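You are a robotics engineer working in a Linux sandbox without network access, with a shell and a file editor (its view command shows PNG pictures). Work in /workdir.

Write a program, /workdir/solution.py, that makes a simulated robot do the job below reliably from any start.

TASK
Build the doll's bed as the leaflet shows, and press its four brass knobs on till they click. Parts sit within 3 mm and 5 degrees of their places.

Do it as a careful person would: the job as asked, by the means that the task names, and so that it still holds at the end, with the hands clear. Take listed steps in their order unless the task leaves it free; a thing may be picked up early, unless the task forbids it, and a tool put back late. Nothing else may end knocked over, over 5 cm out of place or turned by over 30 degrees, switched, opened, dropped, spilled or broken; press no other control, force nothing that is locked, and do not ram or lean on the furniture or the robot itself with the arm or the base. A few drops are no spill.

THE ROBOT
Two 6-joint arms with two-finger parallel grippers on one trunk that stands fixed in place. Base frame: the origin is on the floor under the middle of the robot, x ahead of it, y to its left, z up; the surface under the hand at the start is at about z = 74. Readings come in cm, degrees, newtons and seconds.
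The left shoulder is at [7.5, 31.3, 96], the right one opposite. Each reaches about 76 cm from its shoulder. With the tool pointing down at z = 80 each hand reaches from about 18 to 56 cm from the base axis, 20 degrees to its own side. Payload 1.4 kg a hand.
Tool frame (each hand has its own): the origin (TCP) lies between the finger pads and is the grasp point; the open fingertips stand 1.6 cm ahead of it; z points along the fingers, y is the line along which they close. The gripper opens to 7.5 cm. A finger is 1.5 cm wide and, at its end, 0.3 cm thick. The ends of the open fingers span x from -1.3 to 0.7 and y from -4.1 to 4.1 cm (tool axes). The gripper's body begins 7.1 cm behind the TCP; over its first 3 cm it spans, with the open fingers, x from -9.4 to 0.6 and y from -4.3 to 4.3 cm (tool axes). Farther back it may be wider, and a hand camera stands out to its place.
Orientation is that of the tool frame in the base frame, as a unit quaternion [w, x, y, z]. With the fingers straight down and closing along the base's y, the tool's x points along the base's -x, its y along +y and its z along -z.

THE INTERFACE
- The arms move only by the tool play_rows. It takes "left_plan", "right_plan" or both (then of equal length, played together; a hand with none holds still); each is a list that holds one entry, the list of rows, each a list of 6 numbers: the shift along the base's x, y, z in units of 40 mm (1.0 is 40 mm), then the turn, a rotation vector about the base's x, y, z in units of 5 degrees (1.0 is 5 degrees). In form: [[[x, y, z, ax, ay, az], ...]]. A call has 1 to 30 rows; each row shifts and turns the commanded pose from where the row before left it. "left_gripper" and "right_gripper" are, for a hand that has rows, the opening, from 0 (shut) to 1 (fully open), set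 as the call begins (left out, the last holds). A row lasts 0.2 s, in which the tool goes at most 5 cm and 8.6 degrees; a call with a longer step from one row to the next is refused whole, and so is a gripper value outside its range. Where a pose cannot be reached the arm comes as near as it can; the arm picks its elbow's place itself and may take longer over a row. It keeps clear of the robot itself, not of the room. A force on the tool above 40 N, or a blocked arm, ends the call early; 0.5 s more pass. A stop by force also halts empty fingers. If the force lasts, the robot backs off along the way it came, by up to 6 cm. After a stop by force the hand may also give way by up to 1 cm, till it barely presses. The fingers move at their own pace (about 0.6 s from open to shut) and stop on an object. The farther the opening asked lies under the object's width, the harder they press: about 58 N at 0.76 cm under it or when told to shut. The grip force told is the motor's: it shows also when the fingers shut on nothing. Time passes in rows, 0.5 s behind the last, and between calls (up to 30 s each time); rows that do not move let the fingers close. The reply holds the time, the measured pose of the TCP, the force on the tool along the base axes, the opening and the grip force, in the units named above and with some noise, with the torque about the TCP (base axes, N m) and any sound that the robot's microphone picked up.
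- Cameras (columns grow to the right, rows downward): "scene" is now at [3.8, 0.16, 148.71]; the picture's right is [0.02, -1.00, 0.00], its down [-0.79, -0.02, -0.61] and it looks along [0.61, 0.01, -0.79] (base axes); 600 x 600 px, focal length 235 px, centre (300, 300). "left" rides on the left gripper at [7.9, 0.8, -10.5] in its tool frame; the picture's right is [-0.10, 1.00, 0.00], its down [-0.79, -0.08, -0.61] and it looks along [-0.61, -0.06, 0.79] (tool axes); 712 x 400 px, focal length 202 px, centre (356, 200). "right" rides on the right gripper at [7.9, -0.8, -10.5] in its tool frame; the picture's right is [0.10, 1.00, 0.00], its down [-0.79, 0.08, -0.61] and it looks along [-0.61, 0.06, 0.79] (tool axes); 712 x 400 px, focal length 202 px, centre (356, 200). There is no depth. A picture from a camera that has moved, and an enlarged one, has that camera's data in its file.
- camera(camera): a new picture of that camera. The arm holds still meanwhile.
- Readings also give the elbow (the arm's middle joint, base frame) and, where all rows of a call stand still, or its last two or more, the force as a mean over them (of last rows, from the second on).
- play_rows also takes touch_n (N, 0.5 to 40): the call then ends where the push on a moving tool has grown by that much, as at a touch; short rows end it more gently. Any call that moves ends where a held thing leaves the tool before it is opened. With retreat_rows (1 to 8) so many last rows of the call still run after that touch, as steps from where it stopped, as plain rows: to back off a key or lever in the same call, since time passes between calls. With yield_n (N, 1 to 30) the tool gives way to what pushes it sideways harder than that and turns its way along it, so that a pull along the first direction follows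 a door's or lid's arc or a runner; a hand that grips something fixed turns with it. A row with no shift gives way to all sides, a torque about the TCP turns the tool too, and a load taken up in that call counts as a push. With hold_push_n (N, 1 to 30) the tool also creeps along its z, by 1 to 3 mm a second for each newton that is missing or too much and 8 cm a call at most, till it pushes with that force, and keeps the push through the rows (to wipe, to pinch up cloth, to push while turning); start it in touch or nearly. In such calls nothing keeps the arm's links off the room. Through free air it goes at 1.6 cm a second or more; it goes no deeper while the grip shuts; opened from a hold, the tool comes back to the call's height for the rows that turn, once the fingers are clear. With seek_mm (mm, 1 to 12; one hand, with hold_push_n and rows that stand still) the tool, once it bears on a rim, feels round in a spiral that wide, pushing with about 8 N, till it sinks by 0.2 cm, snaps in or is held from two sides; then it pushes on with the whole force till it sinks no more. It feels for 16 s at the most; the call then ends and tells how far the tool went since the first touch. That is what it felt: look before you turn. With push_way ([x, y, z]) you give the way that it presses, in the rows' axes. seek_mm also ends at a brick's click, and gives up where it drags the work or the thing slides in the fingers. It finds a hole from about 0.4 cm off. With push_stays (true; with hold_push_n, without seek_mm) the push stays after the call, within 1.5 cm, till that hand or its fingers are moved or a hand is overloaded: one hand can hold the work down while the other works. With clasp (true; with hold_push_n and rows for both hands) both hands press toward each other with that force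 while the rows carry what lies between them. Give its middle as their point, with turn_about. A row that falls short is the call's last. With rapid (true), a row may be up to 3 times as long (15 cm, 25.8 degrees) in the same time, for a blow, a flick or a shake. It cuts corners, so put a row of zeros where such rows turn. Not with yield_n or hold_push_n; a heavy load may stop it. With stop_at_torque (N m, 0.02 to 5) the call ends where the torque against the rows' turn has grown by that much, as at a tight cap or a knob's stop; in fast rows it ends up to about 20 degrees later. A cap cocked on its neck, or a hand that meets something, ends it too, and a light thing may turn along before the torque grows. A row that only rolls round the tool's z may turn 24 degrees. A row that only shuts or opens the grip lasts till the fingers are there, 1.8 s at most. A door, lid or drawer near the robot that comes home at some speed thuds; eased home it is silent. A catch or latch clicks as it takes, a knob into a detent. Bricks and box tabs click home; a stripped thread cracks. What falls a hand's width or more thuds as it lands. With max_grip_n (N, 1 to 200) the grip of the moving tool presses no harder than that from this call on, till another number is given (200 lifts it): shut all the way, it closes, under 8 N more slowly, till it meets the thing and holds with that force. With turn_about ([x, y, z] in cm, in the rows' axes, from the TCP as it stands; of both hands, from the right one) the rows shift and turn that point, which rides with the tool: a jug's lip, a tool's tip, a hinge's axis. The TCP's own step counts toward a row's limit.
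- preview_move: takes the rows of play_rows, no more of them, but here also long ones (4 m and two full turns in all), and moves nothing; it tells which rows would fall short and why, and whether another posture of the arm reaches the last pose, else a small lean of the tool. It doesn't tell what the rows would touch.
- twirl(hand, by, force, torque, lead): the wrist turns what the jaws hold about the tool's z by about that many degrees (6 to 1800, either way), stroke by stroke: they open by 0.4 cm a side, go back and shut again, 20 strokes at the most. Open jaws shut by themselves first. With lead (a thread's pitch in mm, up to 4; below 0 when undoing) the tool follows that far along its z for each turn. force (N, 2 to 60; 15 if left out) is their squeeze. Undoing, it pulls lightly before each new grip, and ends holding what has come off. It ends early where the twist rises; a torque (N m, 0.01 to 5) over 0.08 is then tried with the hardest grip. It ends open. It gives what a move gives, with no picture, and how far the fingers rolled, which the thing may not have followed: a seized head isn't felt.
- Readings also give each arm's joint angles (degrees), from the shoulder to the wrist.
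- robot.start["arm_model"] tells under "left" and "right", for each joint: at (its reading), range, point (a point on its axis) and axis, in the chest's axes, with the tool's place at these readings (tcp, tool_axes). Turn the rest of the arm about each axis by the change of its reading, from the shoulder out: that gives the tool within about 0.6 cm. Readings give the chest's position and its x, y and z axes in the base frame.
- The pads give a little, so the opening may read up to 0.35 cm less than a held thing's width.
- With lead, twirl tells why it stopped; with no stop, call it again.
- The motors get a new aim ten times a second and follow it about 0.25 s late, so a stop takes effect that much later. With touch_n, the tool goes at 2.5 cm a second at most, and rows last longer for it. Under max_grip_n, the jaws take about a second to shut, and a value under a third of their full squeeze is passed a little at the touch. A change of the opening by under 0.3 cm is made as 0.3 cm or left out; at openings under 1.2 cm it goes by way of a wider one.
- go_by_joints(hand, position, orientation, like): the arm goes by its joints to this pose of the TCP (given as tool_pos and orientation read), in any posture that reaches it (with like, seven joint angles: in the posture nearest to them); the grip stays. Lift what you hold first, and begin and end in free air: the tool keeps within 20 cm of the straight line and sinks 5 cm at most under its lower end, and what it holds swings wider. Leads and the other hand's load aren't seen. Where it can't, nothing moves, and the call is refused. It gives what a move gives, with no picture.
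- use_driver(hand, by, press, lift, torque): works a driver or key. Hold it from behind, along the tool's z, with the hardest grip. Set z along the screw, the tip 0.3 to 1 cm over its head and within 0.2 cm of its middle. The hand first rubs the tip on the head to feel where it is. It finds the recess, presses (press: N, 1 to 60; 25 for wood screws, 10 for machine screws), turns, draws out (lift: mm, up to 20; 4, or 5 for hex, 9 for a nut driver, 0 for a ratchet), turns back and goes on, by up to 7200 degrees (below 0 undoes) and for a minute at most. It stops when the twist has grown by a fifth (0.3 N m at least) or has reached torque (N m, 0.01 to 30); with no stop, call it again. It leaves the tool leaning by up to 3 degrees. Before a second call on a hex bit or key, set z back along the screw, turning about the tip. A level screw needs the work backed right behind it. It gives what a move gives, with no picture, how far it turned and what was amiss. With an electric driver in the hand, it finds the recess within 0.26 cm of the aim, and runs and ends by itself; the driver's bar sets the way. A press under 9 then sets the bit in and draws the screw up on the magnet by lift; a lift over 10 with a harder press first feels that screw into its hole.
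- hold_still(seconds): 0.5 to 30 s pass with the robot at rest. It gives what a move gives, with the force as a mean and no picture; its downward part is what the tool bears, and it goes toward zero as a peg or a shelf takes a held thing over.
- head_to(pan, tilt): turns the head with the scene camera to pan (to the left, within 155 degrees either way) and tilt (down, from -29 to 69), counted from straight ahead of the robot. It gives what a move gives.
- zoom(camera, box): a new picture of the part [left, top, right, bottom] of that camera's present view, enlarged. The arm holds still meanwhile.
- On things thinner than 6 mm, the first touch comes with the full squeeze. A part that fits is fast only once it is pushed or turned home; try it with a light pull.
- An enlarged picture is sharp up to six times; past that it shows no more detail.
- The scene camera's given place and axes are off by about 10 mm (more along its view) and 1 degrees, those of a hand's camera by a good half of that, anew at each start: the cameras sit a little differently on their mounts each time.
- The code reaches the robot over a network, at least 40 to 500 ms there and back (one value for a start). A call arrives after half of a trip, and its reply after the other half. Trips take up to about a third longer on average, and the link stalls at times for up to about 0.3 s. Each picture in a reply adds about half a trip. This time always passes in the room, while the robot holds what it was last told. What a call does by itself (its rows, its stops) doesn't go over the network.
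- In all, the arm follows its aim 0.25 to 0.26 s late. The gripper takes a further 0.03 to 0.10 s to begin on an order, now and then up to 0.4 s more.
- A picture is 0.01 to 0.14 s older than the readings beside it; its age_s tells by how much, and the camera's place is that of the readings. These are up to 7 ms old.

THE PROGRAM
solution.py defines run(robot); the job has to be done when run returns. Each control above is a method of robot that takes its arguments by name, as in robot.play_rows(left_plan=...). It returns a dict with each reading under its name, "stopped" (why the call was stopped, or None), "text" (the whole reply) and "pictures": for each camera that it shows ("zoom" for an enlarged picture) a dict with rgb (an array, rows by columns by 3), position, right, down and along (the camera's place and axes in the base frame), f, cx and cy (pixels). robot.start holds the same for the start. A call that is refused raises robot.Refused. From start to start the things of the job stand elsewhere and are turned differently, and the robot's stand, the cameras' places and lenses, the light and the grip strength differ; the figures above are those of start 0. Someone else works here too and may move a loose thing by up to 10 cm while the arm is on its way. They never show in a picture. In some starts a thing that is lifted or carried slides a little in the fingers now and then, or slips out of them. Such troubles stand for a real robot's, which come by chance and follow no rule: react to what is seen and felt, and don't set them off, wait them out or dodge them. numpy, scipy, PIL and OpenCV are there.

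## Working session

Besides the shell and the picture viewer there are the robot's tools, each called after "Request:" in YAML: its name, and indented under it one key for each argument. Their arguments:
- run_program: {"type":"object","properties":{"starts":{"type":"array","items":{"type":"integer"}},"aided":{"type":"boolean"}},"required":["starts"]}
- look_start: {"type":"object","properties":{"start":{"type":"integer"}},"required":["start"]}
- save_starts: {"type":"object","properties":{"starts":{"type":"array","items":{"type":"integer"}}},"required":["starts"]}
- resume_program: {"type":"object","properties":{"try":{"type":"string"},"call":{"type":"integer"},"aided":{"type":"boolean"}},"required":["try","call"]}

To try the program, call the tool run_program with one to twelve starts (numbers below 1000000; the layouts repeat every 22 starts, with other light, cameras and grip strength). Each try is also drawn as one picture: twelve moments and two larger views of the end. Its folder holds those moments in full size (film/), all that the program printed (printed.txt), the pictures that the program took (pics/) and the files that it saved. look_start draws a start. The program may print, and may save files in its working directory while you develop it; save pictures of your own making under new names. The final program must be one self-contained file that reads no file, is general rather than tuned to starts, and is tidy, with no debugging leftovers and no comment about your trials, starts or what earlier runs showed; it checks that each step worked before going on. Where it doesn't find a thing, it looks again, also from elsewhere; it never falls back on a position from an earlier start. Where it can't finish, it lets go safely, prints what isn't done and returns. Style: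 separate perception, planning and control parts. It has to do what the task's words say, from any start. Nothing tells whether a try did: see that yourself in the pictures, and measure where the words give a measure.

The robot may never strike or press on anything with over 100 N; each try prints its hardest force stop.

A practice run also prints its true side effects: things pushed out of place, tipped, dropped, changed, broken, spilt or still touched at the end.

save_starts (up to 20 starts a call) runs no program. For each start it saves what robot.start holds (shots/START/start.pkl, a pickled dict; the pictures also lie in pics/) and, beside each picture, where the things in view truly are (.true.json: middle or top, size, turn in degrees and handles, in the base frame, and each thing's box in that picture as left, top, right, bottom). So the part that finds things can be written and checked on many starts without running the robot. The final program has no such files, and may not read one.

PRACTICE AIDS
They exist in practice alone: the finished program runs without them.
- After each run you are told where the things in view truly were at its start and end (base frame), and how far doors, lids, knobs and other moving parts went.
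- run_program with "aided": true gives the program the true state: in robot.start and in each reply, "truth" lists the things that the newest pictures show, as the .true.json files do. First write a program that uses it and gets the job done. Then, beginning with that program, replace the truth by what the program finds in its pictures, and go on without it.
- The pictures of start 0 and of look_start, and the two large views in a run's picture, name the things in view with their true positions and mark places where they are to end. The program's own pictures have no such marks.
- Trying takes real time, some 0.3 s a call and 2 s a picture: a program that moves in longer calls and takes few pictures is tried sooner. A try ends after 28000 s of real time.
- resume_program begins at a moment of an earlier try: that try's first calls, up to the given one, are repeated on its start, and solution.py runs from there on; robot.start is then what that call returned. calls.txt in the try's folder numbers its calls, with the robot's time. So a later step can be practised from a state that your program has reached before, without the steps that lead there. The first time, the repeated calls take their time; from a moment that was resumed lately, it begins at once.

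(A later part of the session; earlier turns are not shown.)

```bash
cd /workdir; awk '$1>=448 && $1<=700' runs/046_start152/log.txt | cut -c1-230 | head -150
```

```text
 448  633.6     FIT#84 v4 q0.88 | bed 0.02,0.1 | slat 0.09,0.5 q0.96/233 (40.94,-3.49,81.16 y-0.6 t0.5) | tool 0.03,0.0 | tool 0.01,0.0 | T(41.07,9.97,74.90 y-1.0 t0.0) S[ 0.01 -0.04] 0.0  2.1s
 448  633.6    CONFIRM True slat 3 (40.94,-3.49,81.16 y-0.6 t0.5) slot (40.86,-3.52,81.14 y-0.7 t0.0) 
 448  633.6  ---- fill tall panel
 448  633.6   MOVE tall panel (47.37,-36.26,75.50 y178.4 t0.0) -> tall panel (41.07,9.97,82.35 y-1.0 t0.0) right cost 1.7 rough False lean 62
 449  641.9    mv l 18 d [ 51.08 -71.68   7.78  30.4   19.56  43.9 ] e [-0.21 -0.19 -0.3   0.05 -0.09 -0.31]
 450  646.5    mv r 18 d [  1.94  15.78  -4.47 -11.31  55.7   73.14] e [-0.05  0.17 -0.09 -0.41 -0.29  0.08]
 451  646.5     FIT#85 v1 q0.87 | tool 0.04,0.1  0.1s
 451  646.5    inspect True tall panel (47.22,-36.49,75.50 y179.3 t0.0) moved 0.28,1 
 451  646.5    room 3.40 1.40
 452  649.1    mv r 6 d [ -0.86   9.74   4.24 -13.5   -1.24  -0.89] e [0.11 0.   0.01 0.43 0.01 0.1 ]
 452  649.1    steer [-0.9 -0.7  0.2 -0.2 -0.2  0.  -0.9 -0.7  0.1]
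 453  650.2    grip 0.00 -> 0.53
 454  652.2    mv r 5 d [  0.02 -10.01  -3.97  13.92   0.01   0.01] e [ 0.05  0.14 -0.18  0.35  0.06 -0.01]
 455  658.0    mv r 21 d [ 70.78  28.27 -82.09  72.38  58.37  46.57] e [ 0.09 -0.02  0.49  0.39 -0.43  0.16]
 455  658.0    lookout [ 36.41 -20.96 127.1   56.91  37.89  17.16]
 456  661.1    mv l 9 d [ 31.61  14.26  42.41 -18.11  37.98  17.47] e [-0.22 -0.35 -0.23  0.28 -0.38 -0.25]
 457  661.1    FIT#86 v1 q0.77 | tool 0.25,0.2  0.2s
 461  661.1     FIT#87 v4 q0.86 | bed 0.08,0.1 | tall panel 0.30,1.4 q0.86/390 (41.05,9.79,95.54 y-1.5 t0.6) | tool 0.11,0.1 | tool 0.39,0.4 | T(41.07,9.73,74.90 y-0.7 t0.0) S[-0.07 -0.22] 0.3  1.1s
 461  661.1    study off [-0.02 -0.05  4.   -0.02  0.16  4.15]  
 462  665.1    mv r 3 d [ 0.1  -2.34 11.18 -9.96 -0.06 -1.34] e [ 0.17  0.05  0.45  1.09 -0.47 -0.18]
 466  665.1     FIT#88 v4 q0.87 | bed 0.09,0.1 | tall panel 0.20,1.4 q0.84/422 (40.37,9.35,91.85 y-0.1 t1.8) | tool 0.03,0.0 | tool 0.07,0.2 | T(41.08,9.72,74.90 y-0.6 t0.0) S[-0.13 -0.23] 0.4  1.2s
 466  665.1    study off [-0.71 -0.31  0.23 -0.71 -0.46  0.55]  
 466  665.1    steer [ 7.2  8.2  3.7  0.1  0.4  0.1  7.3 12.6  2. ]
 467  668.4     mv r 1 d [ 0.    0.    0.   -1.79  1.05  0.  ] e [ 0.08 -0.02  0.    0.49 -0.09  0.03]
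 468  669.6     mv r 1 d [-0.76 -0.37  0.    0.   -1.4   0.71] e [ 0.18  0.36  0.07 -0.12  0.05  0.18]
 469  670.9     mv r 1 d [ 0.   -0.31  0.    0.    0.31 -0.26] e [-0.1  -0.45  0.23  0.01 -0.15  0.19]
 469  670.9    steered 3 [ 1.1  2.2 -1.  -0.   0.2 -0.   1.1  0.7 -1.6]
 469  670.9    steer [ 1.1  2.2 -3.8 -0.   0.2 -0.1  1.1  0.7 -4.3]
 470  672.1     mv r 1 d [ 0.    0.91  0.   -0.42  0.   -0.51] e [ 0.03 -0.83  0.62 -0.75  0.09 -0.43]
 471  673.4     mv r 1 d [0.   0.57 0.   0.   0.   0.13] e [ 0.06  0.19 -0.04  0.06 -0.03  0.07]
 472  674.6     mv r 1 d [ 0.   -0.15  0.    0.    0.16  0.  ] e [ 0.12  0.06  0.07 -0.01 -0.03  0.02]
 473  675.9     mv r 1 d [0.   0.   0.   0.   0.24 0.  ] e [-0.06  0.02 -0.    0.01 -0.23 -0.02]
 473  675.9    steered 4 [ 0.3 -1.1  0.9 -0.  -0.1  0.   0.4 -0.2  0.4]
 477  675.9     FIT#89 v4 q0.84 | bed 0.10,0.1 | tall panel 0.38,1.3 q0.74/403 (41.50,9.47,91.76 y1.5 t0.2) | tool 0.03,0.1 | tool 0.07,0.1 | T(41.07,9.74,74.90 y-0.5 t0.0) S[-0.17 -0.23] 0.4  1.1s
 477  675.9    study off [ 0.42  0.01  0.28  0.43 -0.55  0.32]  
 477  675.9    steer [-4.1  0.2  0.6 -0.1  0.7  0.  -4.2 14.4  0.4]
 478  679.0     mv r 1 d [0.87 0.   0.   1.   1.85 3.27] e [ 0.   -0.07  0.06 -0.16 -0.36 -0.48]
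 479  680.3     mv r 1 d [0.   0.05 0.   0.   0.42 0.32] e [ 0.04  0.4  -0.06  0.05 -0.02  0.29]
 480  681.5     mv r 1 d [ 0.   -0.35  0.    0.    0.11 -0.32] e [ 0.05  0.33 -0.04  0.02  0.18  0.15]
 481  682.8     mv r 1 d [ 0.   -0.27  0.    0.    0.   -0.1 ] e [ 0.    0.24  0.04 -0.04  0.04 -0.02]
 482  684.0     mv r 1 d [ 0.   -0.28  0.    0.   -0.1  -0.07] e [ 0.03  0.11  0.02  0.03  0.1  -0.01]
 483  685.4     mv r 1 d [ 0.   -0.14  0.    0.   -0.1   0.  ] e [-0.12 -0.36  0.19 -0.12 -0.31 -0.  ]
 484  686.6     mv r 1 d [0.   0.21 0.   0.   0.1  0.16] e [ 0.09  0.11  0.2  -0.1   0.1   0.04]
 485  687.9     mv r 1 d [ 0.   -0.21  0.    0.    0.    0.  ] e [ 0.02  0.09  0.08  0.    0.   -0.01]
 485  687.9    steered 8 [ 0.5 -0.1  0.2  0.   0.5  0.   0.4  0.6  1.3]
 489  687.9     FIT#90 v4 q0.82 | bed 0.10,0.1 | tall panel 0.19,1.5 q0.55/411 (40.96,9.86,91.72 y-0.7 t1.6) | tool 0.03,0.0 | tool 0.11,0.2 | T(41.06,9.74,74.90 y-0.5 t0.0) S[-0.18 -0.18] 0.3  1.2s
 489  687.9    study off [-0.1   0.09  0.34 -0.1   0.15  0.17]  
 489  687.9    steer [ 1.1 -1.6  0.3  0.   0.4  0.   1.  -3.3  1.3]
 490  691.2     mv r 1 d [-0.06 -0.16  0.    0.    0.   -0.3 ] e [-0.16 -0.39  0.03  0.01 -0.   -0.23]
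 491  692.4     mv r 1 d [ 0.    0.3   0.    0.   -0.35  0.25] e [-0.    0.53 -0.05 -0.06  0.34  0.17]
 492  693.7     mv r 1 d [ 0.   -0.47  0.    0.   -0.33 -0.33] e [0.11 0.38 0.01 0.04 0.25 0.21]
 493  694.9     mv r 1 d [ 0.   -0.35  0.    0.    0.   -0.11] e [-0.01  0.01  0.04  0.02 -0.02  0.11]
 493  694.9    steered 4 [ 0.6  0.8 -0.2  0.   0.7  0.   0.6 -0.5  0.7]
 497  694.9     FIT#91 v4 q0.86 | bed 0.08,0.0 | tall panel 0.18,1.1 q0.80/296 (41.06,9.61,91.81 y-0.4 t0.9) | tool 0.02,0.0 | tool 0.10,0.1 | T(41.04,9.75,74.90 y-0.5 t0.0) S[-0.16 -0.19] 0.4  1.2s
 497  694.9    study off [ 0.03 -0.13  0.42  0.03 -0.15  0.27]  
 497  694.9    steer [-0.1  4.1 -0.1  0.   0.8  0.  -0.1  4.4  0.7]
 498  698.3     mv r 1 d [ 0.   -0.09  0.    0.   -0.22  0.46] e [ 0.01 -0.3   0.02  0.01 -0.41 -0.07]
 499  699.5     mv r 1 d [0.   0.27 0.   0.   0.37 0.  ] e [ 0.08 -0.21 -0.02 -0.01 -0.16  0.04]
 500  700.8     mv r 1 d [0.   0.26 0.   0.   0.38 0.  ] e [-0.17 -0.25  0.01  0.01 -0.14 -0.05]
 501  702.0     mv r 1 d [ 0.    0.17  0.    0.   -0.25  0.  ] e [-0.03 -0.18  0.02  0.02 -0.27  0.02]
 502  703.2     mv r 1 d [0.   0.15 0.   0.   0.18 0.  ] e [ 0.04 -0.11  0.02  0.01  0.04  0.03]
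 502  703.2    steered 5 [ 0.8 -0.4 -0.7  0.   0.5 -0.   0.7  0.3 -0.2]
 506  703.2     FIT#92 v4 q0.84 | bed 0.09,0.1 | tall panel 0.15,3.2 q0.68/403 (40.86,10.08,91.92 y-0.6 t4.1) | tool 0.03,0.1 | tool 0.07,0.1 | T(41.06,9.75,74.90 y-0.5 t0.0) S[-0.17 -0.16] 0.2  1.1s
 506  703.2    study off [-0.19  0.31  0.38 -0.19  0.33  0.54]  
 507  706.6    mv r 2 d [-0.03  0.33 -4.49  4.14 -0.03 -0.07] e [-0.02  0.56  0.28 -0.14 -0.18 -0.19]
 511  706.6    FIT#93 v4 q0.83 | bed 0.08,0.1 | tall panel 0.06,0.9 q0.63/409 (40.72,9.98,93.02 y-0.7 t2.6) | tool 0.01,0.0 | tool 0.04,0.1 | T(41.05,9.76,74.90 y-0.5 t0.0) S[-0.19 -0.15] 0.3  1.2s
 512  709.4    anchor r [ 0.11 -0.04  0.06 -0.02  0.09  0.02]
 516  709.4     FIT#94 v4 q0.88 | bed 0.08,0.1 | tall panel 0.32,1.1 q0.87/405 (40.48,10.12,93.10 y-1.8 t1.2) | tool 0.03,0.0 | tool 0.07,0.1 | T(41.05,9.77,74.90 y-0.5 t0.0) S[-0.21 -0.15] 0.3  1.2s
 516  709.4    study off [-0.58  0.16  1.59 -0.57  0.52  1.69]  
 517  712.9    mv r 2 d [-0.6  -0.45  2.62 -3.69 -0.6  -3.12] e [ 0.17  0.31 -0.69  1.29 -0.28  0.12]
 521  712.9     FIT#95 v4 q0.84 | bed 0.06,0.0 | tall panel 0.31,1.4 q0.76/402 (41.01,9.44,92.32 y1.5 t0.7) | tool 0.02,0.0 | tool 0.02,0.0 | T(41.05,9.77,74.90 y-0.4 t0.0) S[-0.21 -0.18] 0.3  1.1s
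 521  712.9    study off [-0.04 -0.06  0.8  -0.03 -0.59  0.92]  
 521  712.9    steer [ 0.7  3.   0.6 -0.   0.5  0.   0.7 16.6 -0.1]
 522  716.3     mv r 1 d [0.   0.   0.   0.   0.62 2.68] e [ 0.06 -0.04  0.03  0.03 -0.16 -0.17]
 523  717.5     mv r 1 d [0.   0.   0.   0.   0.31 0.27] e [-0.    0.    0.    0.   -0.13 -0.07]
 523  717.5    steered 2 [-0.4 -1.6 -0.3 -0.   0.3 -0.  -0.4  0.3 -0.3]
 523  717.5    steer [-0.4 -1.6 -3.1 -0.   0.3 -0.1 -0.4  0.3 -3.1]
 524  718.8     mv r 1 d [0.34 0.76 0.   0.   0.81 0.  ] e [-0.11  0.42 -0.05  0.04 -0.26  0.02]
 525  720.0     mv r 1 d [ 0.   -0.43  0.    0.    0.    0.  ] e [-0.02  0.03  0.1  -0.08  0.   -0.03]
 525  720.0    steered 2 [-0.3 -0.1  0.4 -0.   0.3  0.  -0.3  0.7  0.4]
 529  720.0     FIT#96 v4 q0.84 | bed 0.08,0.1 | tall panel 0.06,2.6 q0.68/396 (41.11,9.88,91.75 y-0.4 t2.2) | tool 0.02,0.1 | tool 0.03,0.1 | T(41.06,9.78,74.90 y-0.4 t0.0) S[-0.22 -0.14] 0.4  1.2s
 529  720.0    study off [0.05 0.12 0.21 0.05 0.1  0.37]  
 529  720.0    steer [-0.4 -2.5  1.  -0.   0.8  0.  -0.3 -1.6  0.1]
 530  723.3     mv r 1 d [ 0.33  0.    0.    0.    0.8  -0.21] e [ 0.02  0.01 -0.01  0.08 -0.1  -0.08]
 530  723.3    steered 1 [ 0.6 -0.4  0.2 -0.   0.7  0.   0.6  0.5 -0. ]
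 534  723.3     FIT#97 v4 q0.84 | bed 0.05,0.0 | tall panel 0.04,1.9 q0.74/403 (41.06,9.73,91.91 y0.2 t0.4) | tool 0.02,0.0 | tool 0.07,0.1 | T(41.05,9.77,74.90 y-0.4 t0.0) S[-0.21 -0.16] 0.3  1.2s
 534  723.3    study off [ 0.01  0.05  0.51  0.02 -0.12  0.39]  
 534  723.3    steer [ 0.1 -0.2 -0.6  0.   0.  -0.   0.   4.   0.1]
 535  726.6     mv r 1 d [0.   0.1  0.   0.   0.23 0.69] e [ 0.02 -0.13  0.04 -0.06 -0.12  0.34]
 536  727.8     mv r 1 d [ 0.    0.12  0.    0.    0.17 -0.37] e [ 0.02 -0.1  -0.03  0.06 -0.1   0.27]
 537  729.1     mv r 1 d [ 0.    0.12  0.    0.    0.13 -0.23] e [ 0.05  0.38 -0.07  0.02  0.29  0.22]
 538  730.3     mv r 1 d [ 0.   -0.32  0.    0.   -0.18 -0.28] e [-0.05  0.27  0.01 -0.01 -0.01 -0.12]
 539  731.5     mv r 1 d [ 0.   -0.29  0.    0.   -0.08  0.12] e [-0.08  0.31 -0.11  0.23 -0.21  0.22]
 540  732.8     mv r 1 d [ 0.   -0.31  0.    0.    0.    0.  ] e [-0.03 -0.03  0.   -0.03 -0.04  0.03]
 540  732.8    steered 6 [-0.4 -0.8 -0.4 -0.   0.  -0.  -0.4 -0.5  0.2]
 544  732.8     FIT#98 v4 q0.84 | bed 0.07,0.0 | tall panel 0.07,1.6 q0.70/408 (41.08,9.77,91.84 y-0.4 t0.3) | tool 0.01,0.1 | tool 0.04,0.0 | T(41.04,9.78,74.90 y-0.4 t0.0) S[-0.19 -0.16] 0.3  1.2s
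 544  732.8    study off [ 0.03 -0.    0.42  0.03 -0.01  0.34]  
 545  736.3      mv r 2 d [0.   0.93 0.   0.   0.   0.  ] e [ 0.02 -0.44 -0.03 -0.02  0.13  0.01]
 546  737.7      mv r 2 d [0.   0.71 0.   0.   0.   0.  ] e [ 0.05 -0.72  0.03 -0.06  0.02 -0.  ]
 547  739.2      mv r 2 d [0.   0.94 0.   0.   0.   0.  ] e [-0.   -0.83 -0.18  0.09 -0.04 -0.08]
 548  740.6      mv r 2 d [0.   1.16 0.   0.   0.   0.  ] e [ 0.01 -1.1  -0.05  0.    0.02 -0.05]
 548  740.6     dip 0.41
 552  740.6      FIT#99 v4 q0.86 | bed 0.06,0.1 | tall panel 0.12,1.2 q0.81/310 (41.06,9.79,91.49 y-1.0 t0.1) | tool 0.00,0.0 | tool 0.07,0.1 | T(41.05,9.80,74.90 y-0.3 t0.0) S[-0.25 -0.16] 0.3  1.1s
 552  740.6     study off [ 0.01 -0.1   0.02  0.02  0.09  0.04]  
 553  744.0      mv r 2 d [ 0.   -0.42  0.    0.    0.    0.  ] e [ 0.03 -0.27 -0.01 -0.02 -0.01  0.02]
 553  744.0     dip 0.25
 557  744.0      FIT#100 v4 q0.84 | bed 0.06,0.0 | tall panel 0.11,1.5 q0.71/405 (41.09,9.85,92.05 y-0.5 t0.3) | tool 0.01,0.0 | tool 0.07,0.1 | T(41.04,9.80,74.90 y-0.3 t0.0) S[-0.26 -0.16] 0.2  1.1s
 557  744.0     study off [0.05 0.03 0.63 0.06 0.07 0.55]  
 557  744.0    ENTER False
 557  744.0    steer [-0.3  0.4 -1.3 -0.  -0.3 -0.  -0.3 -0.7 -0.8]
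 558  747.1     mv r 1 d [0.   0.22 0.   0.   0.   0.  ] e [-0.02 -0.1  -0.07  0.02  0.02 -0.01]
 558  747.1    steered 1 [-0.6  0.7 -0.9 -0.  -0.3 -0.  -0.6 -0.6 -0.5]
 562  747.1     FIT#101 v4 q0.84 | bed 0.07,0.0 | tall panel 0.14,1.2 q0.69/411 (41.09,9.82,92.02 y-0.7 t0.3) | tool 0.02,0.0 | tool 0.02,0.0 | T(41.05,9.80,74.90 y-0.3 t0.0) S[-0.25 -0.16] 0.3  1.1s
 562  747.1    study off [ 0.05 -0.04  0.6   0.05  0.07  0.52]  
 562  747.1    steer [-0.2  2.1 -1.1 -0.  -0.2 -0.  -0.2 -0.7 -0.7]
 563  750.3     mv r 1 d [ 0.   0.   0.   0.  -0.3 -0.3] e [-0.01 -0.01 -0.01 -0.   -0.15 -0.19]
 563  750.3    steered 1 [ 0.8 -0.3 -0.6  0.  -0.4 -0.   0.8  0.5 -0.6]
 567  750.3     FIT#102 v4 q0.84 | bed 0.07,0.1 | tall panel 0.09,1.6 q0.68/408 (40.95,9.89,91.96 y0.2 t0.4) | tool 0.01,0.0 | tool 0.01,0.0 | T(41.05,9.80,74.90 y-0.4 t0.0) S[-0.24 -0.13] 0.3  1.1s
 567  750.3    study off [-0.1   0.17  0.48 -0.1   0.02  0.51]  
 567  750.3    steer [ 1.2 -3.2 -0.5  0.  -0.6 -0.   1.3  0.7 -0.6]
 568  753.5     mv r 1 d [0.   0.2  0.   0.   0.5  0.47] e [-0.03 -0.07  0.01 -0.   -0.48 -0.18]
 569  754.8     mv r 1 d [0.   0.   0.   0.   0.42 0.18] e [ 0.03 -0.03 -0.01  0.01  0.51  0.11]
 570  756.0     mv r 1 d [ 0.    0.    0.    0.   -0.44 -0.13] e [-0.04  0.03 -0.   -0.01 -0.16 -0.39]
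 571  757.3     mv r 1 d [0.   0.   0.   0.   0.   0.31] e [-0.02 -0.01  0.01  0.   -0.01 -0.27]
 572  758.5     mv r 1 d [0.   0.   0.   0.   0.   0.33] e [ 0.06 -0.    0.   -0.   -0.   -0.24]
 572  758.5    steered 5 [ 0.4 -0.6 -0.3  0.  -0.5 -0.   0.4  1.1 -0.2]
 576  758.5     FIT#103 v4 q0.84 | bed 0.06,0.0 | tall panel 0.05,2.0 q0.67/400 (41.05,9.87,91.89 y0.2 t0.2) | tool 0.02,0.0 | tool 0.03,0.0 | T(41.03,9.80,74.90 y-0.4 t0.0) S[-0.24 -0.14] 0.4  1.1s
 576  758.5    study off [ 0.01  0.15  0.45  0.01 -0.    0.4 ]  
 576  758.5    steer [ 0.1 -3.  -0.3 -0.  -0.4 -0.   0.1  0.9 -0. ]
 577  761.7     mv r 1 d [0.29 0.21 0.   0.   0.95 0.32] e [-0.01 -0.21  0.08 -0.   -0.28  0.38]
 578  763.0     mv r 1 d [ 0.    0.15  0.    0.    0.25 -0.29] e [ 0.05 -0.06  0.   -0.01 -0.05  0.08]
 579  764.2     mv r 1 d [0.   0.1  0.   0.   0.21 0.  ] e [-0.01  0.28 -0.07  0.04  0.03  0.01]
 580  765.5     mv r 1 d [ 0.   -0.24  0.    0.    0.    0.  ] e [ 0.04  0.19 -0.05  0.06 -0.02  0.01]
 581  766.7     mv r 1 d [ 0.   -0.17  0.    0.    0.   -0.12] e [-0.03  0.02 -0.01  0.2  -0.02  0.02]
 582  768.0     mv r 1 d [ 0.   -0.08  0.    0.   -0.09  0.24] e [-0.13 -0.17  0.02 -0.01 -0.19  0.05]
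 582  768.0    steered 6 [ 0.2  0.7 -1.   0.  -0.2 -0.   0.1  0.1 -0.1]
 586  768.0     FIT#104 v4 q0.86 | bed 0.04,0.1 | tall panel 0.11,1.3 q0.80/303 (41.00,9.81,91.94 y-1.2 t0.5) | tool 0.01,0.0 | tool 0.09,0.1 | T(41.04,9.80,74.90 y-0.4 t0.0) S[-0.23 -0.17] 0.4  1.4s
 586  768.0    study off [-0.04 -0.09  0.55 -0.03  0.13  0.41]  
 586  768.0    steer [ 0.6  3.3 -0.8  0.  -0.1 -0.   0.5 -2.3 -0.1]
 587  771.4     mv r 1 d [-0.65 -0.24  0.    0.   -1.75 -0.46] e [ 0.22  0.21 -0.02  0.1   0.25  0.16]
 588  772.7     mv r 1 d [-0.35 -0.26  0.    0.   -0.53  0.  ] e [ 0.1   0.16  0.01  0.02 -0.01  0.13]
 589  773.9     mv r 1 d [ 0.   -0.13  0.    0.    0.2  -0.13] e [-0.02 -0.53  0.04 -0.07 -0.02 -0.01]
 590  775.2     mv r 1 d [0.   0.51 0.   0.   0.   0.  ] e [ 0.06 -0.5   0.02 -0.01 -0.02 -0.  ]
 591  776.4     mv r 1 d [0.   0.51 0.   0.   0.15 0.  ] e [ 0.04  0.5  -0.01  0.02  0.02  0.02]
 591  776.4    steered 5 [ 0.6  0.   3.  -0.   0.2  0.   0.7 -0.8  1.7]
 595  776.4     FIT#105 v4 q0.83 | bed 0.05,0.1 | tall panel 0.07,1.8 q0.69/406 (40.96,9.82,91.45 y0.1 t1.0) | tool 0.03,0.0 | tool 0.05,0.1 | T(41.03,9.80,74.90 y-0.4 t0.0) S[-0.23 -0.17] 0.4  1.3s
 595  776.4    study off [-0.07  0.09 -0.15 -0.07 -0.03  0.12]  
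 595  776.4    steer [ 0.7 -2.5  3.1 -0.   0.   0.   0.8  1.1  1.5]
 596  779.8     mv r 1 d [ 0.   -0.4   0.    0.    0.39  0.43] e [-0.03 -0.23 -0.02 -0.   -0.38 -0.24]
 597  781.0     mv r 1 d [0.   0.23 0.   0.   0.33 0.23] e [-0.05  0.45 -0.04  0.07  0.1   0.39]
```

```bash
cd /workdir; cat src/i_hand.py
```

```text
# ======================================================================================
# Control: what a hand does with a part
# ======================================================================================

JOINT_SETS = np.array(list(itertools.product((False, True), repeat=6))[1:])


def best_nudge(rows, miss):
    """The step of the fewest and steadiest joints that takes away a miss (in tolerances)."""
    def trial(used):
        own, step = rows[:, used], np.zeros(6)
        step[used] = np.linalg.solve(own.T @ own + 0.15 * np.eye(used.sum()), own.T @ miss)
        left = miss - rows @ step
        scatter = np.sum((own * Drive.SCATTER[used]) ** 2)
        return left @ left + scatter + 0.15 * step @ step + 100 * max(0, np.abs(left).max() - 0.7), step

    return min(map(trial, JOINT_SETS), key=first)[1]


class Hand:
    GATE, BITES, DROP = 0.4, (0.45, 0.62), 0.3
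    IN_GRIP = freedom((0.35, 0.06, 0.35), (0.8, 4, 0.8))
    BALL_IN_GRIP = freedom((0.25, 0.06, 0.25), 6)
    PUSHES, SURGES, ROCKING = (15, 19, 22, 24.5, 27, 30), (35, 42), (0.6, 0.8)

    def __init__(self, world, planner, arm):
        self.world, self.planner, self.arm, self.drive = world, planner, arm, arm.drive
        self.load, self.grasp, self.origin, self.taken_at = None, None, None, None
        self.trail = []

    # ---- moving -----------------------------------------------------------------------

    def _checked(self, stopped):
        """Takes in what a move did, and notices a lost part or a stop."""
        self.world.update()
        if self.load is not None and self.arm.opening < max(self.grasp.width - 0.45, 0.2):
            part = self.load
            if self.arm.opening > 0.3:
                self.grasp = Grasp(self.grasp.local, self.arm.opening + 0.05, 0)
                self.world.find_in_hand(part, self.arm)
                raise Setback(f"the {part.kind} shifted in the fingers")
            self.load = None
            if part.slot is None:
                self.world.forget(part)
            else:
                part.set_loose(level_with_slot(part))
            raise Setback(f"the {part.kind} left the fingers")
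        if stopped:
            raise Setback(f"the arm stopped: {stopped}")

    def _joints_for(self, pose):
        """The joint angles for a tool pose, or for one close by if the arm can't quite reach it."""
        calibration, linkage = self.arm.calibration, self.arm.linkage
        q = np.clip(calibration.solve(pose.p, pose.R, nearest=True), linkage.low + 0.5, linkage.high - 0.5)
        if calibration.pose(q).gap_to(pose)[0] > 0.8:
            raise Setback("a pose is out of reach")
        return q

    def _reaches(self, pose):
        return self.arm.linkage.room(self.arm.calibration.solve(pose.p, pose.R)) > 0.5

    def _take_route(self, goal, opening):
        """Goes round everything to these joint angles; returns whether there was a way."""
        widest = max(opening or 0, self.arm.opening)
        route = self.arm.linkage.room(goal) > 0.5 and self.planner.route(self.arm, goal, widest, self.load)
        if route:
            self.trail = route[::-1] + [self.arm.q]
            self._checked(self.drive.travel(route, opening))
        return bool(route)

    def travel(self, goal, opening=None):
        """Goes to these joint angles; out of a tight spot, it first goes back the way it came."""
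        if self._take_route(goal, opening):
            return
        stuck = not self.planner.route(self.arm, rest_joints(self.arm), self.arm.opening, self.load)
        if not (stuck and self.trail and self.planner.passable(self.arm, self.trail, self.load)):
            raise Setback("no way is clear")
        trail, self.trail = self.trail, []
        self._checked(self.drive.travel(trail))
        self.travel(goal, opening)

    def go_near(self, pose, opening=None):
        self.travel(self.planner.vantage(self.arm, pose, opening or self.arm.opening, self.load), opening)

    def glide(self, *poses, speed=1.1, opening=None):
        """Takes the tool along straight lines through these poses, by `speed` cm a row."""
        path = []
        for a, b in zip((self.arm.tool.pose, *poses), poses):
            shift, turn = a.gap_to(b)
            path += [self._joints_for(a.toward(b, share)) for share in eased(max(shift, turn / 4) / speed)]
        self._checked(self.drive.follow(path, opening))

    def rise(self, height):
        """Goes straight up, as far as the arm reaches."""
        tool = self.arm.tool.pose
        within = list(filter(self._reaches, (tool.shifted(EZ * height * share) for share in (1, 0.8, 0.6, 0.4))))
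        if within:
            self.glide(within[0])

    def rest(self):
        if np.abs(self.arm.q - rest_joints(self.arm)).max() > 5:
            self.travel(rest_joints(self.arm))

    def face(self, slot):
        """Turns the hand's camera on a joint from the side; returns whether it could."""
        q = self.planner.lookout(self.arm, slot)
        return q is not None and self._take_route(q, FULL_OPENING)

    def _motion(self, points):
        """How points that ride on the tool move for a degree of each joint."""
        J = self.arm.linkage.jacobian(self.arm.q + self.arm.calibration.error(self.arm.q))
        return J[:3].T + cross(J[3:].T[None], (points - self.arm.tool.pose.p)[:, None])

    def _miss(self, body, goal, keys, above=0.0):
        """How the joints move key points, and how far those are off, in tolerances.

        A body that is to wait `above` its goal has to be where the shoulder alone would take it there.
        """
        points = body.pose(keys[:, :3])
        motion, miss = self._motion(points), goal(keys[:, :3]) - points
        if above:
            slant = motion[:, 1] / motion[:, 1, 2:] - EZ
            miss = miss - slant * miss[:, 2:] + EZ * above
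            motion = motion - slant[:, None] * motion[..., 2:]
        rows = np.swapaxes(motion @ goal.R / keys[:, None, 3:], 1, 2).reshape(-1, 6)
        return rows, (miss @ goal.R / keys[:, 3:]).ravel()

    def error(self, body, goal, keys, above=0.0):
        return np.abs(self._miss(body, goal, keys, above)[1]).max()

    def steer(self, body, goal, keys, above=0.0, slack=1.0, tries=8):
        """Nudges the joints till a body is at its goal; returns how many nudges that took."""
        errors = []
        for count in range(tries):
            rows, miss = self._miss(body, goal, keys, above)
            errors.append(np.abs(miss).max() / slack)
            caught = count > 2 and min(errors[-3:]) > max(2.5, 0.8 * errors[-4])
            if caught or errors[-1] <= 1 + 0.04 * count:
                return count
            self._checked(self.drive.follow([self.arm.q + best_nudge(rows / slack, miss / slack)]))
        return tries

    def _drag(self, shift):
        """Shifts the tool against friction: its aim runs on till it has followed."""
        q, start, way, lead = self.arm.q, self.arm.tool.pose, unit(shift), 0.0
        step = self._joints_for(start.shifted(way)) - q
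        ready = np.select([step > 0.4, step < -0.4], list(q + self.drive.leads(q)), self.drive.idle(q))
        for _ in range(14):
            left = (start.p + shift - self.arm.tool.pose.p) @ way
            if left < 0.05:
                break
            lead += min(left, 0.2)
            self._checked(self.drive.play([ready + lead * step] * 2))
        self._checked(self.drive.play([self.drive.idle(self.arm.q)]))

    def _dip(self, body, level):
        """Takes a body's origin to a level by the shoulder alone, the steadiest way up or down."""
        sign = np.sign(level - body.pose.p[2])
        for count in range(4):
            way = level - body.pose.p[2]
            if way * sign < 0.12:
                break
            step = (way + sign * 0.2 * count) / self._motion(body.pose.p[None])[0, 1, 2]
            path = [self.arm.q + (0, step * share, 0, 0, 0, 0) for share in (0.5, 1)]
            self._checked(self.drive.follow(path, adapt=False))

    def _roomiest(self, poses, width, obstacles):
        """The opening that leaves the fingers most room about a part of this width, and that room."""
        q = np.array([self.arm.calibration.solve(pose.p, pose.R) for pose in poses])
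        openings = width + np.array([0.9, 1.2, 1.6, 2.1, 2.8])
        heights = np.array([self.planner.clearance(self.arm, q[0], opening, []) for opening in openings])
        openings = openings[~(heights < min(0.4, heights[0] - 0.03))]
        gaps = [min(np.nan_to_num(self.planner.clearance(self.arm, q, opening, obstacles, floor=False)).min(),
                    (opening - width) / 2) for opening in openings]
        return openings[np.argmax(gaps)], max(gaps)

    # ---- taking -----------------------------------------------------------------------

    def _approach(self, part, pick, span, lift):
        """Comes down till the open fingers stand about a part; returns False if they have no room or reach."""
        poses = [pick.shifted(EZ * lift * share) for share in (0, 0.3, 0.6)]
        if not all(map(self._reaches, poses)):
            return False
        board = [self.world.board] * self.world.off_felt(part)
        opening, room = self._roomiest(poses, span, self.planner.obstacles(part) + board)
        if room < 0.05:
            return False
        stages = [min(lift, 3.2), 1.4] if room < 0.7 else []
        self.glide(pick.shifted(EZ * (lift - 0.6)), pick.shifted(EZ * (stages + [0])[0]), opening=opening)
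        for height, below in zip(stages, stages[1:] + [0]):
            self.steer(self.arm.tool, pick.shifted(EZ * height), FINGER_KEYS, slack=1.2, tries=3)
            self.glide(pick.shifted(EZ * below), speed=0.6)
        self.steer(self.arm.tool, pick, FINGER_KEYS, tries=6)
        if self.error(self.arm.tool, pick, FINGER_KEYS) > 2.5:
            self.rise(lift)
            raise Setback(f"something keeps the fingers from the {part.kind}")
        if board and self.arm.tool.pose.p[2] > pick.p[2] + 0.15:
            self._dip(self.arm.tool, self.arm.tool.pose.p[2] + 0.2)
        return True

    def _close_on(self, part, grasp, pick):
        self._checked(self.drive.grip(0))
        if not (1 if grasp.rough else grasp.width - 0.4) < self.arm.opening < grasp.width + 0.35:
            self._checked(self.drive.grip(grasp.span + 1.2))
            self.rise(self.planner.LIFT)
            raise Setback(f"the fingers didn't get the {part.kind}")
        off = self.arm.tool.pose.twist_to(pick).reshape(2, 3) @ self.arm.tool.pose.R
        part.parent, part.local = self.arm.tool, Pose(off[0] * (1, 0, 1), rot_vec(off[1] * EY)) @ grasp.local.inv
        part.doubt = self.BALL_IN_GRIP if part.kind == "knob" else self.IN_GRIP
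        self.load, self.origin = part, part.pose if grasp.rough else pick @ grasp.local.inv
        self.grasp, self.taken_at = Grasp(grasp.local, min(grasp.width, self.arm.opening + 0.05), 0), self.arm.tool.pose

    def take(self, carry):
        """Picks a part up; returns False if a close look finds it lying otherwise than planned for."""
        part, grasp, lift = carry.part, carry.grasp, self.planner.LIFT
        expected = part.pose
        self.go_near(carry.pick.shifted(EZ * lift), grasp.span + 2)
        if not self.world.inspect(part, self.arm):
            raise Setback(f"the {part.kind} isn't where it was")
        found = nearest_twin(part.kind, part.pose, expected)
        shift, turn = expected.gap_to(found)
        pick = found @ expected.inv @ carry.pick
        if shift > 2 or turn > 15 or not self._approach(part, pick, grasp.span, lift):
            return False
        self._close_on(part, grasp, pick)
        self.rise(lift)
        if part.kind in BARS:
            self._check_grip(self.world.fit([self.world.hand_view(self.arm)], {part: part.doubt}))
        return True

    def _check_grip(self, fit):
        if self.load.kind in BARS and self.world.slippage(self.load, fit) > 1.8:
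            raise Setback(f"the {self.load.kind} is held too far from where it should be")

    def _stand_over(self, carry, opening):
        """Looks at a part of the bed from just above; returns the tool's pose for working on it."""
        part, expected = carry.part, carry.part.pose
        self.go_near(carry.pick.shifted(EZ * self.planner.LOW_LIFT), opening)
        if self.world.study(self.arm, part.corners()).quality(part) < self.world.POOR + 0.2 * (part.kind == "knob"):
            if part.kind == "knob":
                self.world.forget(part)
            raise Setback(f"the {part.kind} isn't where it was put")
        if part.kind == "knob":
            return carry.pick.shifted(part.pose.p - expected.p)
        return nearest_twin(part.kind, part.pose, expected) @ expected.inv @ carry.pick

    def _reach_for(self, carry):
        """Brings the open fingers about a part of the bed; returns the tool's pose for it."""
        pick = self._stand_over(carry, carry.grasp.width + 2.4)
        if not self._approach(carry.part, pick, carry.grasp.width, self.planner.LOW_LIFT):
            raise Setback(f"the fingers can't get about the {carry.part.kind}")
        self.steer(self.arm.tool, pick, FINGER_KEYS, slack=0.6, tries=4)
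        return pick

    # ---- putting ----------------------------------------------------------------------

    def _tool_for(self, pose, height=0.0):
        return nearest_twin(self.load.kind, pose, self.load.pose).shifted(EZ * height) @ self.load.local.inv

    def bring(self, pose, height):
        """Carries the held part to some height over a pose."""
        tool = pose.shifted(EZ * height) @ self.load.local.inv
        shift, turn = self.arm.tool.pose.gap_to(tool)
        if norm((tool.p - self.arm.tool.pose.p)[:2]) < 1.5 and turn < 10:
            self.glide(tool)
        else:
            self.go_near(tool)

    def let_go(self, settled, height):
        """Opens the fingers and draws them up; the part is expected to come to rest at a pose."""
        part, tool = self.load, self.arm.tool.pose
        poses = [tool.shifted(EZ * height * share) for share in (0, 0.3, 0.6)]
        opening, _ = self._roomiest(poses, self.grasp.width, self.planner.obstacles(part))
        self.load = None
        part.set_loose(settled, 2.5)
        self._checked(self.drive.grip(opening))
        if abs(tool.R[2, 1]) > 0.4:  # the lower finger would take the part up again
            self.glide(tool.shifted(-1.6 * tool.R[:, 2]))
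        self.rise(height)

    def set_down(self, carry):
        part, lift = self.load, self.planner.LIFT
        self.bring(carry.release, lift)
        self.world.look(self.arm, {part: part.doubt})
        goal = self._tool_for(carry.release)
        self.glide(goal.shifted(EZ * (lift - 1)), goal)
        self.steer(self.arm.tool, goal, FINGER_KEYS * (1, 1, 1, 2, 3, 1), tries=3)
        self.let_go(carry.settled, lift)

    def _study(self, slot):
        """Looks closely at the held part and its joint."""
        part = self.load
        if part.family == "panel":
            part.local = flat_on_pads(part.local)
        focus = np.vstack([joint_points(part.kind, pose) for pose in (slot.gate, part.pose)])
        for leeway in (1, 3):
            fit = self.world.study(self.arm, focus, {part: part.doubt * leeway})
            if min(fit.quality(body) for body in [part] + [s.part for s in slot.supports]) > self.world.POOR:
                self._check_grip(fit)
                return
        raise Setback(f"the {part.kind} or its joint isn't where it should show")

    def _gate(self, slot):
        return nearest_twin(slot.kind, slot.gate, self.load.pose)

    def _line_up(self, slot):
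        """Brings the held part to wait just over its gate; returns whether a look finds it about there."""
        part, keys, errors = self.load, JOINT_KEYS[slot.kind], [np.inf]
        lift, above = (EZ * self.DROP, 0) if part.family == "end" else (0, self.GATE)
        for count in range(6):
            if self.steer(part, self._gate(slot).shifted(lift), keys, above):
                self._study(slot)
            errors.append(self.error(part, self._gate(slot).shifted(lift), keys, above))
            if errors[-1] < 1.4 + 0.15 * count or errors[-1] > 0.8 * errors[-2] > 2.8:
                break
        return errors[-1] < 3.5

    def _enter(self, slot):
        """Lowers the held part a little way through its gate; returns whether it went in."""
        part = self.load
        for bite in self.BITES:
            self._dip(part, slot.gate.p[2] - bite)
            self._study(slot)
            gate = self._gate(slot)
            off = (joint_points(part.kind, part.pose) - joint_points(part.kind, gate)) @ gate.R
            if off[:, 2].max() < -0.22 and np.abs(off[:, :2]).max() < 0.45:
                return True
            if off[:, 2].max() > -0.08:
                break
        self._dip(part, gate.p[2] + self.GATE)
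        self._study(slot)
        return False

    def _insert(self, slot):
        """Takes the held part from over its slot into its joint; returns whether it went."""
        part, clear = self.load, slot.top - slot.entry + 0.9
        self.drive.refresh()
        self._study(slot)
        self.glide(self._tool_for(slot.gate, clear + 1.0), self._tool_for(slot.gate, clear + 0.1))
        self._study(slot)
        self.steer(part, self._gate(slot), JOINT_KEYS[slot.kind], clear, slack=2.2, tries=4)
        for _ in range(4):
            if not self._line_up(slot):
                return False
            if part.family == "end" or self._enter(slot):
                return True
        return False

    def _back_out(self, slot):
        """Lifts the held part clear of its joint; if the bed comes along, puts both back."""
        part, low = self.load, self.arm.tool.pose
        height = part.pose.p[2] - slot.pose.p[2]
        self.rise(max(slot.hover - height, 0.5))
        fit = self.world.study(self.arm, joint_points(part.kind, slot.gate), {part: part.doubt * 2})
        if height < slot.entry and any(fit.quality(support.part) < self.world.POOR for support in slot.supports):
            self.glide(low)
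            self.let_go(part.pose, self.planner.LIFT)
            raise Setback(f"the {part.kind} stuck in its joint")

    def seat(self, slot):
        """Puts the held part in its slot and lets go, or else lifts it clear; returns which."""
        part, inside = self.load, False
        try:
            inside = self._insert(slot)
        finally:
            if self.load is not None and not inside:
                self._back_out(slot)
        if inside:
            height = part.pose.p[2] - slot.pose.p[2]
            if part.family == "panel":
                for level in np.linspace(height, 0.6, int(height / 3) + 2)[1:]:
                    self.glide(self._tool_for(slot.pose, level), speed=0.6)
            self.let_go(nearest_twin(part.kind, slot.pose, part.pose), self.planner.LIFT - 1.5 * (part.kind == "knob"))
        return inside

    # ---- working on the bed -----------------------------------------------------------

    def shunt(self, carry, slot):
        """Shifts a rail on the ends' bars till it drops, or presses it down if it rides on nothing.

        The fingers stand off-centre about a tooth and close by steps; the rail falls away from under them.
        """
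        rail, tool, axis = carry.part, self.arm.tool, np.argmax(np.abs(carry.pick.R[:, 1] @ slot.pose.R))
        pick = self._stand_over(carry, carry.grasp.width + (2.6 if axis else 1.8))
        hitch = slot.hitch(rail.pose, [axis])
        pick = pick.shifted(slot.shunt(rail.pose, hitch)) if hitch else pick
        self.glide(pick.shifted(EZ * 2.2), pick.shifted(EZ * 1.1))
        self.steer(tool, pick, FINGER_KEYS, above=0.9, slack=0.7, tries=5)
        if hitch:
            self._dip(tool, pick.p[2])
            for room in (1.4, 1.0, 0.6, 0.2, 0.7):
                self._checked(self.drive.grip(carry.grasp.width + room))
        else:
            self._dip(tool, pick.p[2] - 0.3 - (rail.pose.p - slot.pose.p)[2])
        self.rise(self.planner.LIFT)

    def square(self, carry, slot):
        """Shifts the end in a slot sideways into line: lifts it there, or drags it by its panel."""
        part, end, before = carry.part, slot.part, carry.part.pose
        self._close_on(part, carry.grasp, self._reach_for(carry))
        part.place(nearest_twin(part.kind, part.pose, before), self.arm.tool)
        try:
            for _ in range(5):
                self._study(part.slot)
                if abs(skew(slot)) < 0.06:
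                    break
                if part is end:
                    self.steer(end, slot.pose.shifted(EZ * self.DROP), JOINT_KEYS[end.kind], tries=4)
                else:
                    play = end.pose.inv(part.pose.p)[0]
                    self._drag(-skew(slot) * slot.pose.R[:, 0])
                    end.local = end.local @ Pose(EX * (end.pose.inv(part.pose.p)[0] - play))
        finally:
            if self.load is not None:
                self.let_go(level_with_slot(part), self.planner.LIFT)

    def press(self, carry, earlier):
        """Takes a knob that stands on its peg from above and bears down on it till it clicks."""
        self._reach_for(carry)
        self._checked(self.drive.grip(0))
        held = self.arm.opening
        if abs(held - carry.grasp.width) < 0.4:
            self.drive.bear_down(self.PUSHES, self.SURGES, self.ROCKING[earlier % 2] * rot(EZ, 137 * earlier) @ EX)
        self._checked(self.drive.grip(carry.grasp.width + 2))
        self.rise(self.planner.LOW_LIFT + 1)
        if held < 1:
            self.world.forget(carry.part)
            raise Setback("the knob isn't on its peg")
```

```bash
cd /workdir; cat src/j_job.py
```

```text
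# ======================================================================================
# The job
# ======================================================================================

class Job:
    SETBACKS, TRIES, PRESSES = 7, 24, 7
    SKEW = 0.22
    CLOSER_SKEW = {"short panel": 0.1, None: 0.15}  # while the short end can still be lifted, and at the end

    def __init__(self, robot):
        link = Link(robot)
        self.world = World(link, [Drive(link, side) for side in ("left", "right")])
        self.planner = Planner(self.world)
        self.hands = {arm: Hand(self.world, self.planner, arm) for arm in self.world.arms}
        self.clearings, self.presses, self.squarings = (collections.Counter() for _ in range(3))
        self.clicked, self.resited = set(), False

    @property
    def stage(self):
        return sum(slot.part is not None for slot in self.planner.slots)

    def rest(self, but=None):
        for arm, hand in self.hands.items():
            if arm is not but:
                hand.rest()

    def hand(self, arm):
        """One arm's hand, with the other arm out of its way."""
        self.rest(but=arm)
        return self.hands[arm]

    def prepare(self):
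        """Finds the board and the parts, and how the arms and their cameras truly stand."""
        world = self.world
        for arm in world.arms:
            arm.drive.anchor(arm.q - (0, 8, 0, 0, 0, 0))
            arm.drive.travel([rest_joints(arm)], FULL_OPENING)
        if not world.first_survey():
            raise Setback("the board isn't in sight")
        for arm in world.arms:
            side = np.sign(arm.linkage.base[1])
            for k, (x, y, z, yaw) in enumerate(((40, side * 10, 102, -side * 30),
                                                (42, np.clip(world.board.pose.p[1], -8, 8) + side * 28, 97, 0))):
                self.hand(arm).travel(arm.calibration.solve(np.array([x, y, z]), leaning(10, yaw)))
                picture = world.link.picture(arm.side)
                if k == 0:
                    arm.fit_camera([world.start_pictures[arm.side], picture])
                view = View(picture, arm.camera)
                world.fit([view])
                world.find_missing(view)
        self.planner.choose_site()

    def search(self, kind):
        """Looks for a missing part with each hand from above."""
        world = self.world
        for arm, y, x in itertools.product(world.arms, (30, 8, 52), (40, 28)):
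            q = arm.calibration.solve(np.array([x, y * np.sign(arm.linkage.base[1]), 103]), leaning(5))
            if world.missing(kind) and arm.linkage.room(q) > 3 and self.planner.route(arm, q, arm.opening):
                self.hand(arm).travel(q)
                world.find_missing(world.look(arm), every_way=True)

    def watch(self, slot, hand):
        """Has the other hand's camera watch the joint that one hand works at."""
        for arm, other in self.hands.items():
            if other is not hand and other.face(slot):
                self.world.look(arm)

    def put_away(self, hand):
        """Puts what a hand holds on the felt, or a panel back in its holder."""
        part = hand.load
        if part is not None and part.family == "panel":
            slot = holder_slot(part.kind, hand.origin)
            hand.bring(slot.pose, slot.hover)
            self.watch(slot, hand)
            if not hand.seat(slot):
                raise Setback(f"the {part.kind} doesn't go back in its holder")
        elif part is not None:
            hand.set_down(self.planner.put_aside(part, hand.arm, hand.origin, hand.taken_at))

    def take_stock(self):
        """After a setback: empties the hands, draws them back and checks where everything is."""
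        for arm, hand in self.hands.items():
            if hand.load is not None:
                self.put_away(self.hand(arm))
        self.rest()
        self.world.survey()
        ends, rails = self.planner.slots[:2], self.planner.slots[2:4]
        if not any(slot.part or self.riders(slot) for slot in rails):
            for slot, leeway in zip(ends, ((3.0, 6), (1.0, 4))):
                if slot.part and np.any(np.greater(slot.gap_to(slot.part.pose), leeway)):
                    slot.vacate()

    def check(self, part, slot, arm):
        """Looks whether a part that was let go sits in its slot; if it seems not to, again from the side."""
        expected = part.pose
        if not (self.world.confirm(part, slot, arm) or slot.guides(part.pose)):
            seen = part.pose
            self.hands[arm].face(slot)
            part.place(expected)
            if not (self.world.confirm(part, slot, arm) or slot.guides(part.pose)):
                part.place(seen)
                raise Setback(f"the {slot.name} isn't in its place")

    def move(self, carry, slot):
        """Takes a part to a free place, or to its slot while the other hand's camera watches.

        Returns False if the move has to be planned anew.
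        """
        hand = self.hand(carry.arm)
        if not hand.take(carry):
            return False
        if carry.settled is not None:
            hand.set_down(carry)
            return True
        hand.bring(carry.release, slot.hover)
        if slot.kind != "tall end":
            self.watch(slot, hand)
        if any(support.part is None for support in slot.supports):
            raise Setback(f"what bears the {slot.name} has moved")
        if not any(hand.seat(slot) for _ in range(3)):
            raise Setback(f"the {slot.name} doesn't go in")
        self.check(carry.part, slot, carry.arm)
        return True

    def make_room(self, parts):
        """Moves one of these parts out of the bed's way; returns whether it tried to."""
        for part in parts:
            slot = self.planner.last_slot(part.kind)
            carry = self.clearings[part] < 6 and self.planner.next_carry([part], slot, for_long=True)
            if carry:
                self.clearings[part] += 1
                self.clearings[part] += 2 * self.move(carry, slot)
                return True
        return False

    def fill(self, slot):
        """Makes one move toward filling a slot; until the frame stands, parts in its way go first."""
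        planner, loose = self.planner, self.world.loose
        blocking = sorted(filter(planner.in_the_way, loose() if slot in planner.slots[:4] else []),
                          key=self.world.off_felt)
        urgent = [part for part in blocking if part.kind == slot.kind]
        carry = planner.next_carry(urgent, slot) or planner.next_carry(loose(slot.kind), slot)
        blocking = [part for part in blocking if not (carry and part is carry.part)]
        if self.make_room(blocking):
            return
        if blocking and self.stage == 0 and not self.resited:
            self.resited = True
            planner.choose_site()
            return
        if carry is None and self.make_room(planner.hindrances(slot)):
            return
        if carry is None:
            for part in loose(slot.kind):
                if part.corners()[:, 2].min() < self.world.BOARD_LEVEL + 1:
                    self.world.forget(part)
            self.search(slot.kind)
            raise Setback(f"no {slot.kind} was within reach")
        self.move(carry, slot)

    def riders(self, slot):
        return [part for part in self.world.loose(slot.kind) if slot.guides(part.pose)]

    def shunt(self, slot):
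        """Works the rail that lies in the ends' notches toward its seat."""
        carry = self.planner.straddle(self.riders(slot)[0], slot)
        if carry is None:
            raise Setback(f"the {slot.name} can't be reached")
        self.hand(carry.arm).shunt(carry, slot)
        self.check(carry.part, slot, carry.arm)

    def square(self, slot):
        """Brings the short end back in line with the tall one."""
        panel = [other for other in self.planner.slots if other.kind == "short panel" and other.part]
        held = (panel + [slot])[0]
        carry = self.planner.handle(held.part)
        self.squarings[self.stage] += 1
        if carry is None:
            raise Setback(f"the {held.name} can't be reached")
        try:
            self.hand(carry.arm).square(carry, slot)
        finally:
            if held.part is not None and held.part.parent is None:
                self.check(carry.part, held, carry.arm)

    def press(self, slot):
        knob, clicks = slot.part, self.world.link.clicks
        carry = self.planner.handle(knob)
        if carry is None:
            raise Setback(f"the {slot.name} can't be reached from above")
        try:
            self.hand(carry.arm).press(carry, self.presses[knob])
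        finally:
            if self.world.link.clicks > clicks:
                self.clicked.add(knob)
        self.presses[knob] += 1
        self.world.study(carry.arm, knob.corners())

    def unclicked(self):
        """The slots whose knob stands on its peg, but hasn't been heard to snap on."""
        return [slot for slot in self.planner.slots
                if slot.kind == "knob" and slot.part and slot.part not in self.clicked]

    def next_step(self):
        """The first thing that the bed still needs, as a method and a slot; or None."""
        slots = self.planner.slots
        empty = [slot for slot in slots if slot.part is None]
        for slot in self.unclicked():
            if self.presses[slot.part] < self.PRESSES:
                return self.press, slot
        if empty and self.riders(empty[0]):
            return self.shunt, empty[0]
        closer = self.CLOSER_SKEW.get(empty[0].kind if empty else None, self.SKEW)
        if slots[0].part and slots[1].part and abs(skew(slots[1])) > (
                closer if self.squarings[self.stage] < 2 else self.SKEW):
            return self.square, slots[1]
        return (self.fill, empty[0]) if empty else None

    def build(self):
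        """Builds the bed in the leaflet's order, till it is done or a step has failed too often."""
        self.prepare()
        setbacks, tries, unsure = collections.Counter(), collections.Counter(), False
        while unsure or self.next_step():
            stage = self.stage
            tries[stage] += 1
            if setbacks[stage] > self.SETBACKS or tries[stage] > self.TRIES:
                return
            self.planner.caution = 1.0 if setbacks[stage] < 3 else 0.5
            try:
                if unsure:
                    self.take_stock()
                else:
                    step, slot = self.next_step()
                    step(slot)
                unsure = False
            except (Setback, ValueError) as setback:
                print(f"Setback: {setback}.")
                setbacks[stage] += 1
                unsure = True

    def undone(self):
        """What the bed still lacks, in words."""
        slots = self.planner.slots
        if not slots:
            return ["nothing is built"]
        lacks = [f"the {slot.name} isn't in" for slot in slots if slot.part is None]
        lacks += [f"the {slot.name} hasn't clicked" for slot in self.unclicked()]
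        askew = slots[0].part and slots[1].part and abs(skew(slots[1])) > 0.3
        return lacks + ["the bed is askew"] * bool(askew)

    def withdraw(self):
        """Leaves the hands empty and clear of the bed, as far as that can be done."""
        for hand in self.hands.values():
            try:
                self.put_away(hand)
                hand.rest()
            except Setback as setback:
                print(f"Setback: {setback}.")


def run(robot):
    job = Job(robot)
    try:
        job.build()
    except Exception as trouble:  # whatever it was, the hands still have to let go
        print(f"Stopped: {trouble}.")
    job.withdraw()
    lacks = job.undone()
    print("Not done: " + "; ".join(lacks) + "." if lacks else "The bed is built and all four knobs have clicked.")
```

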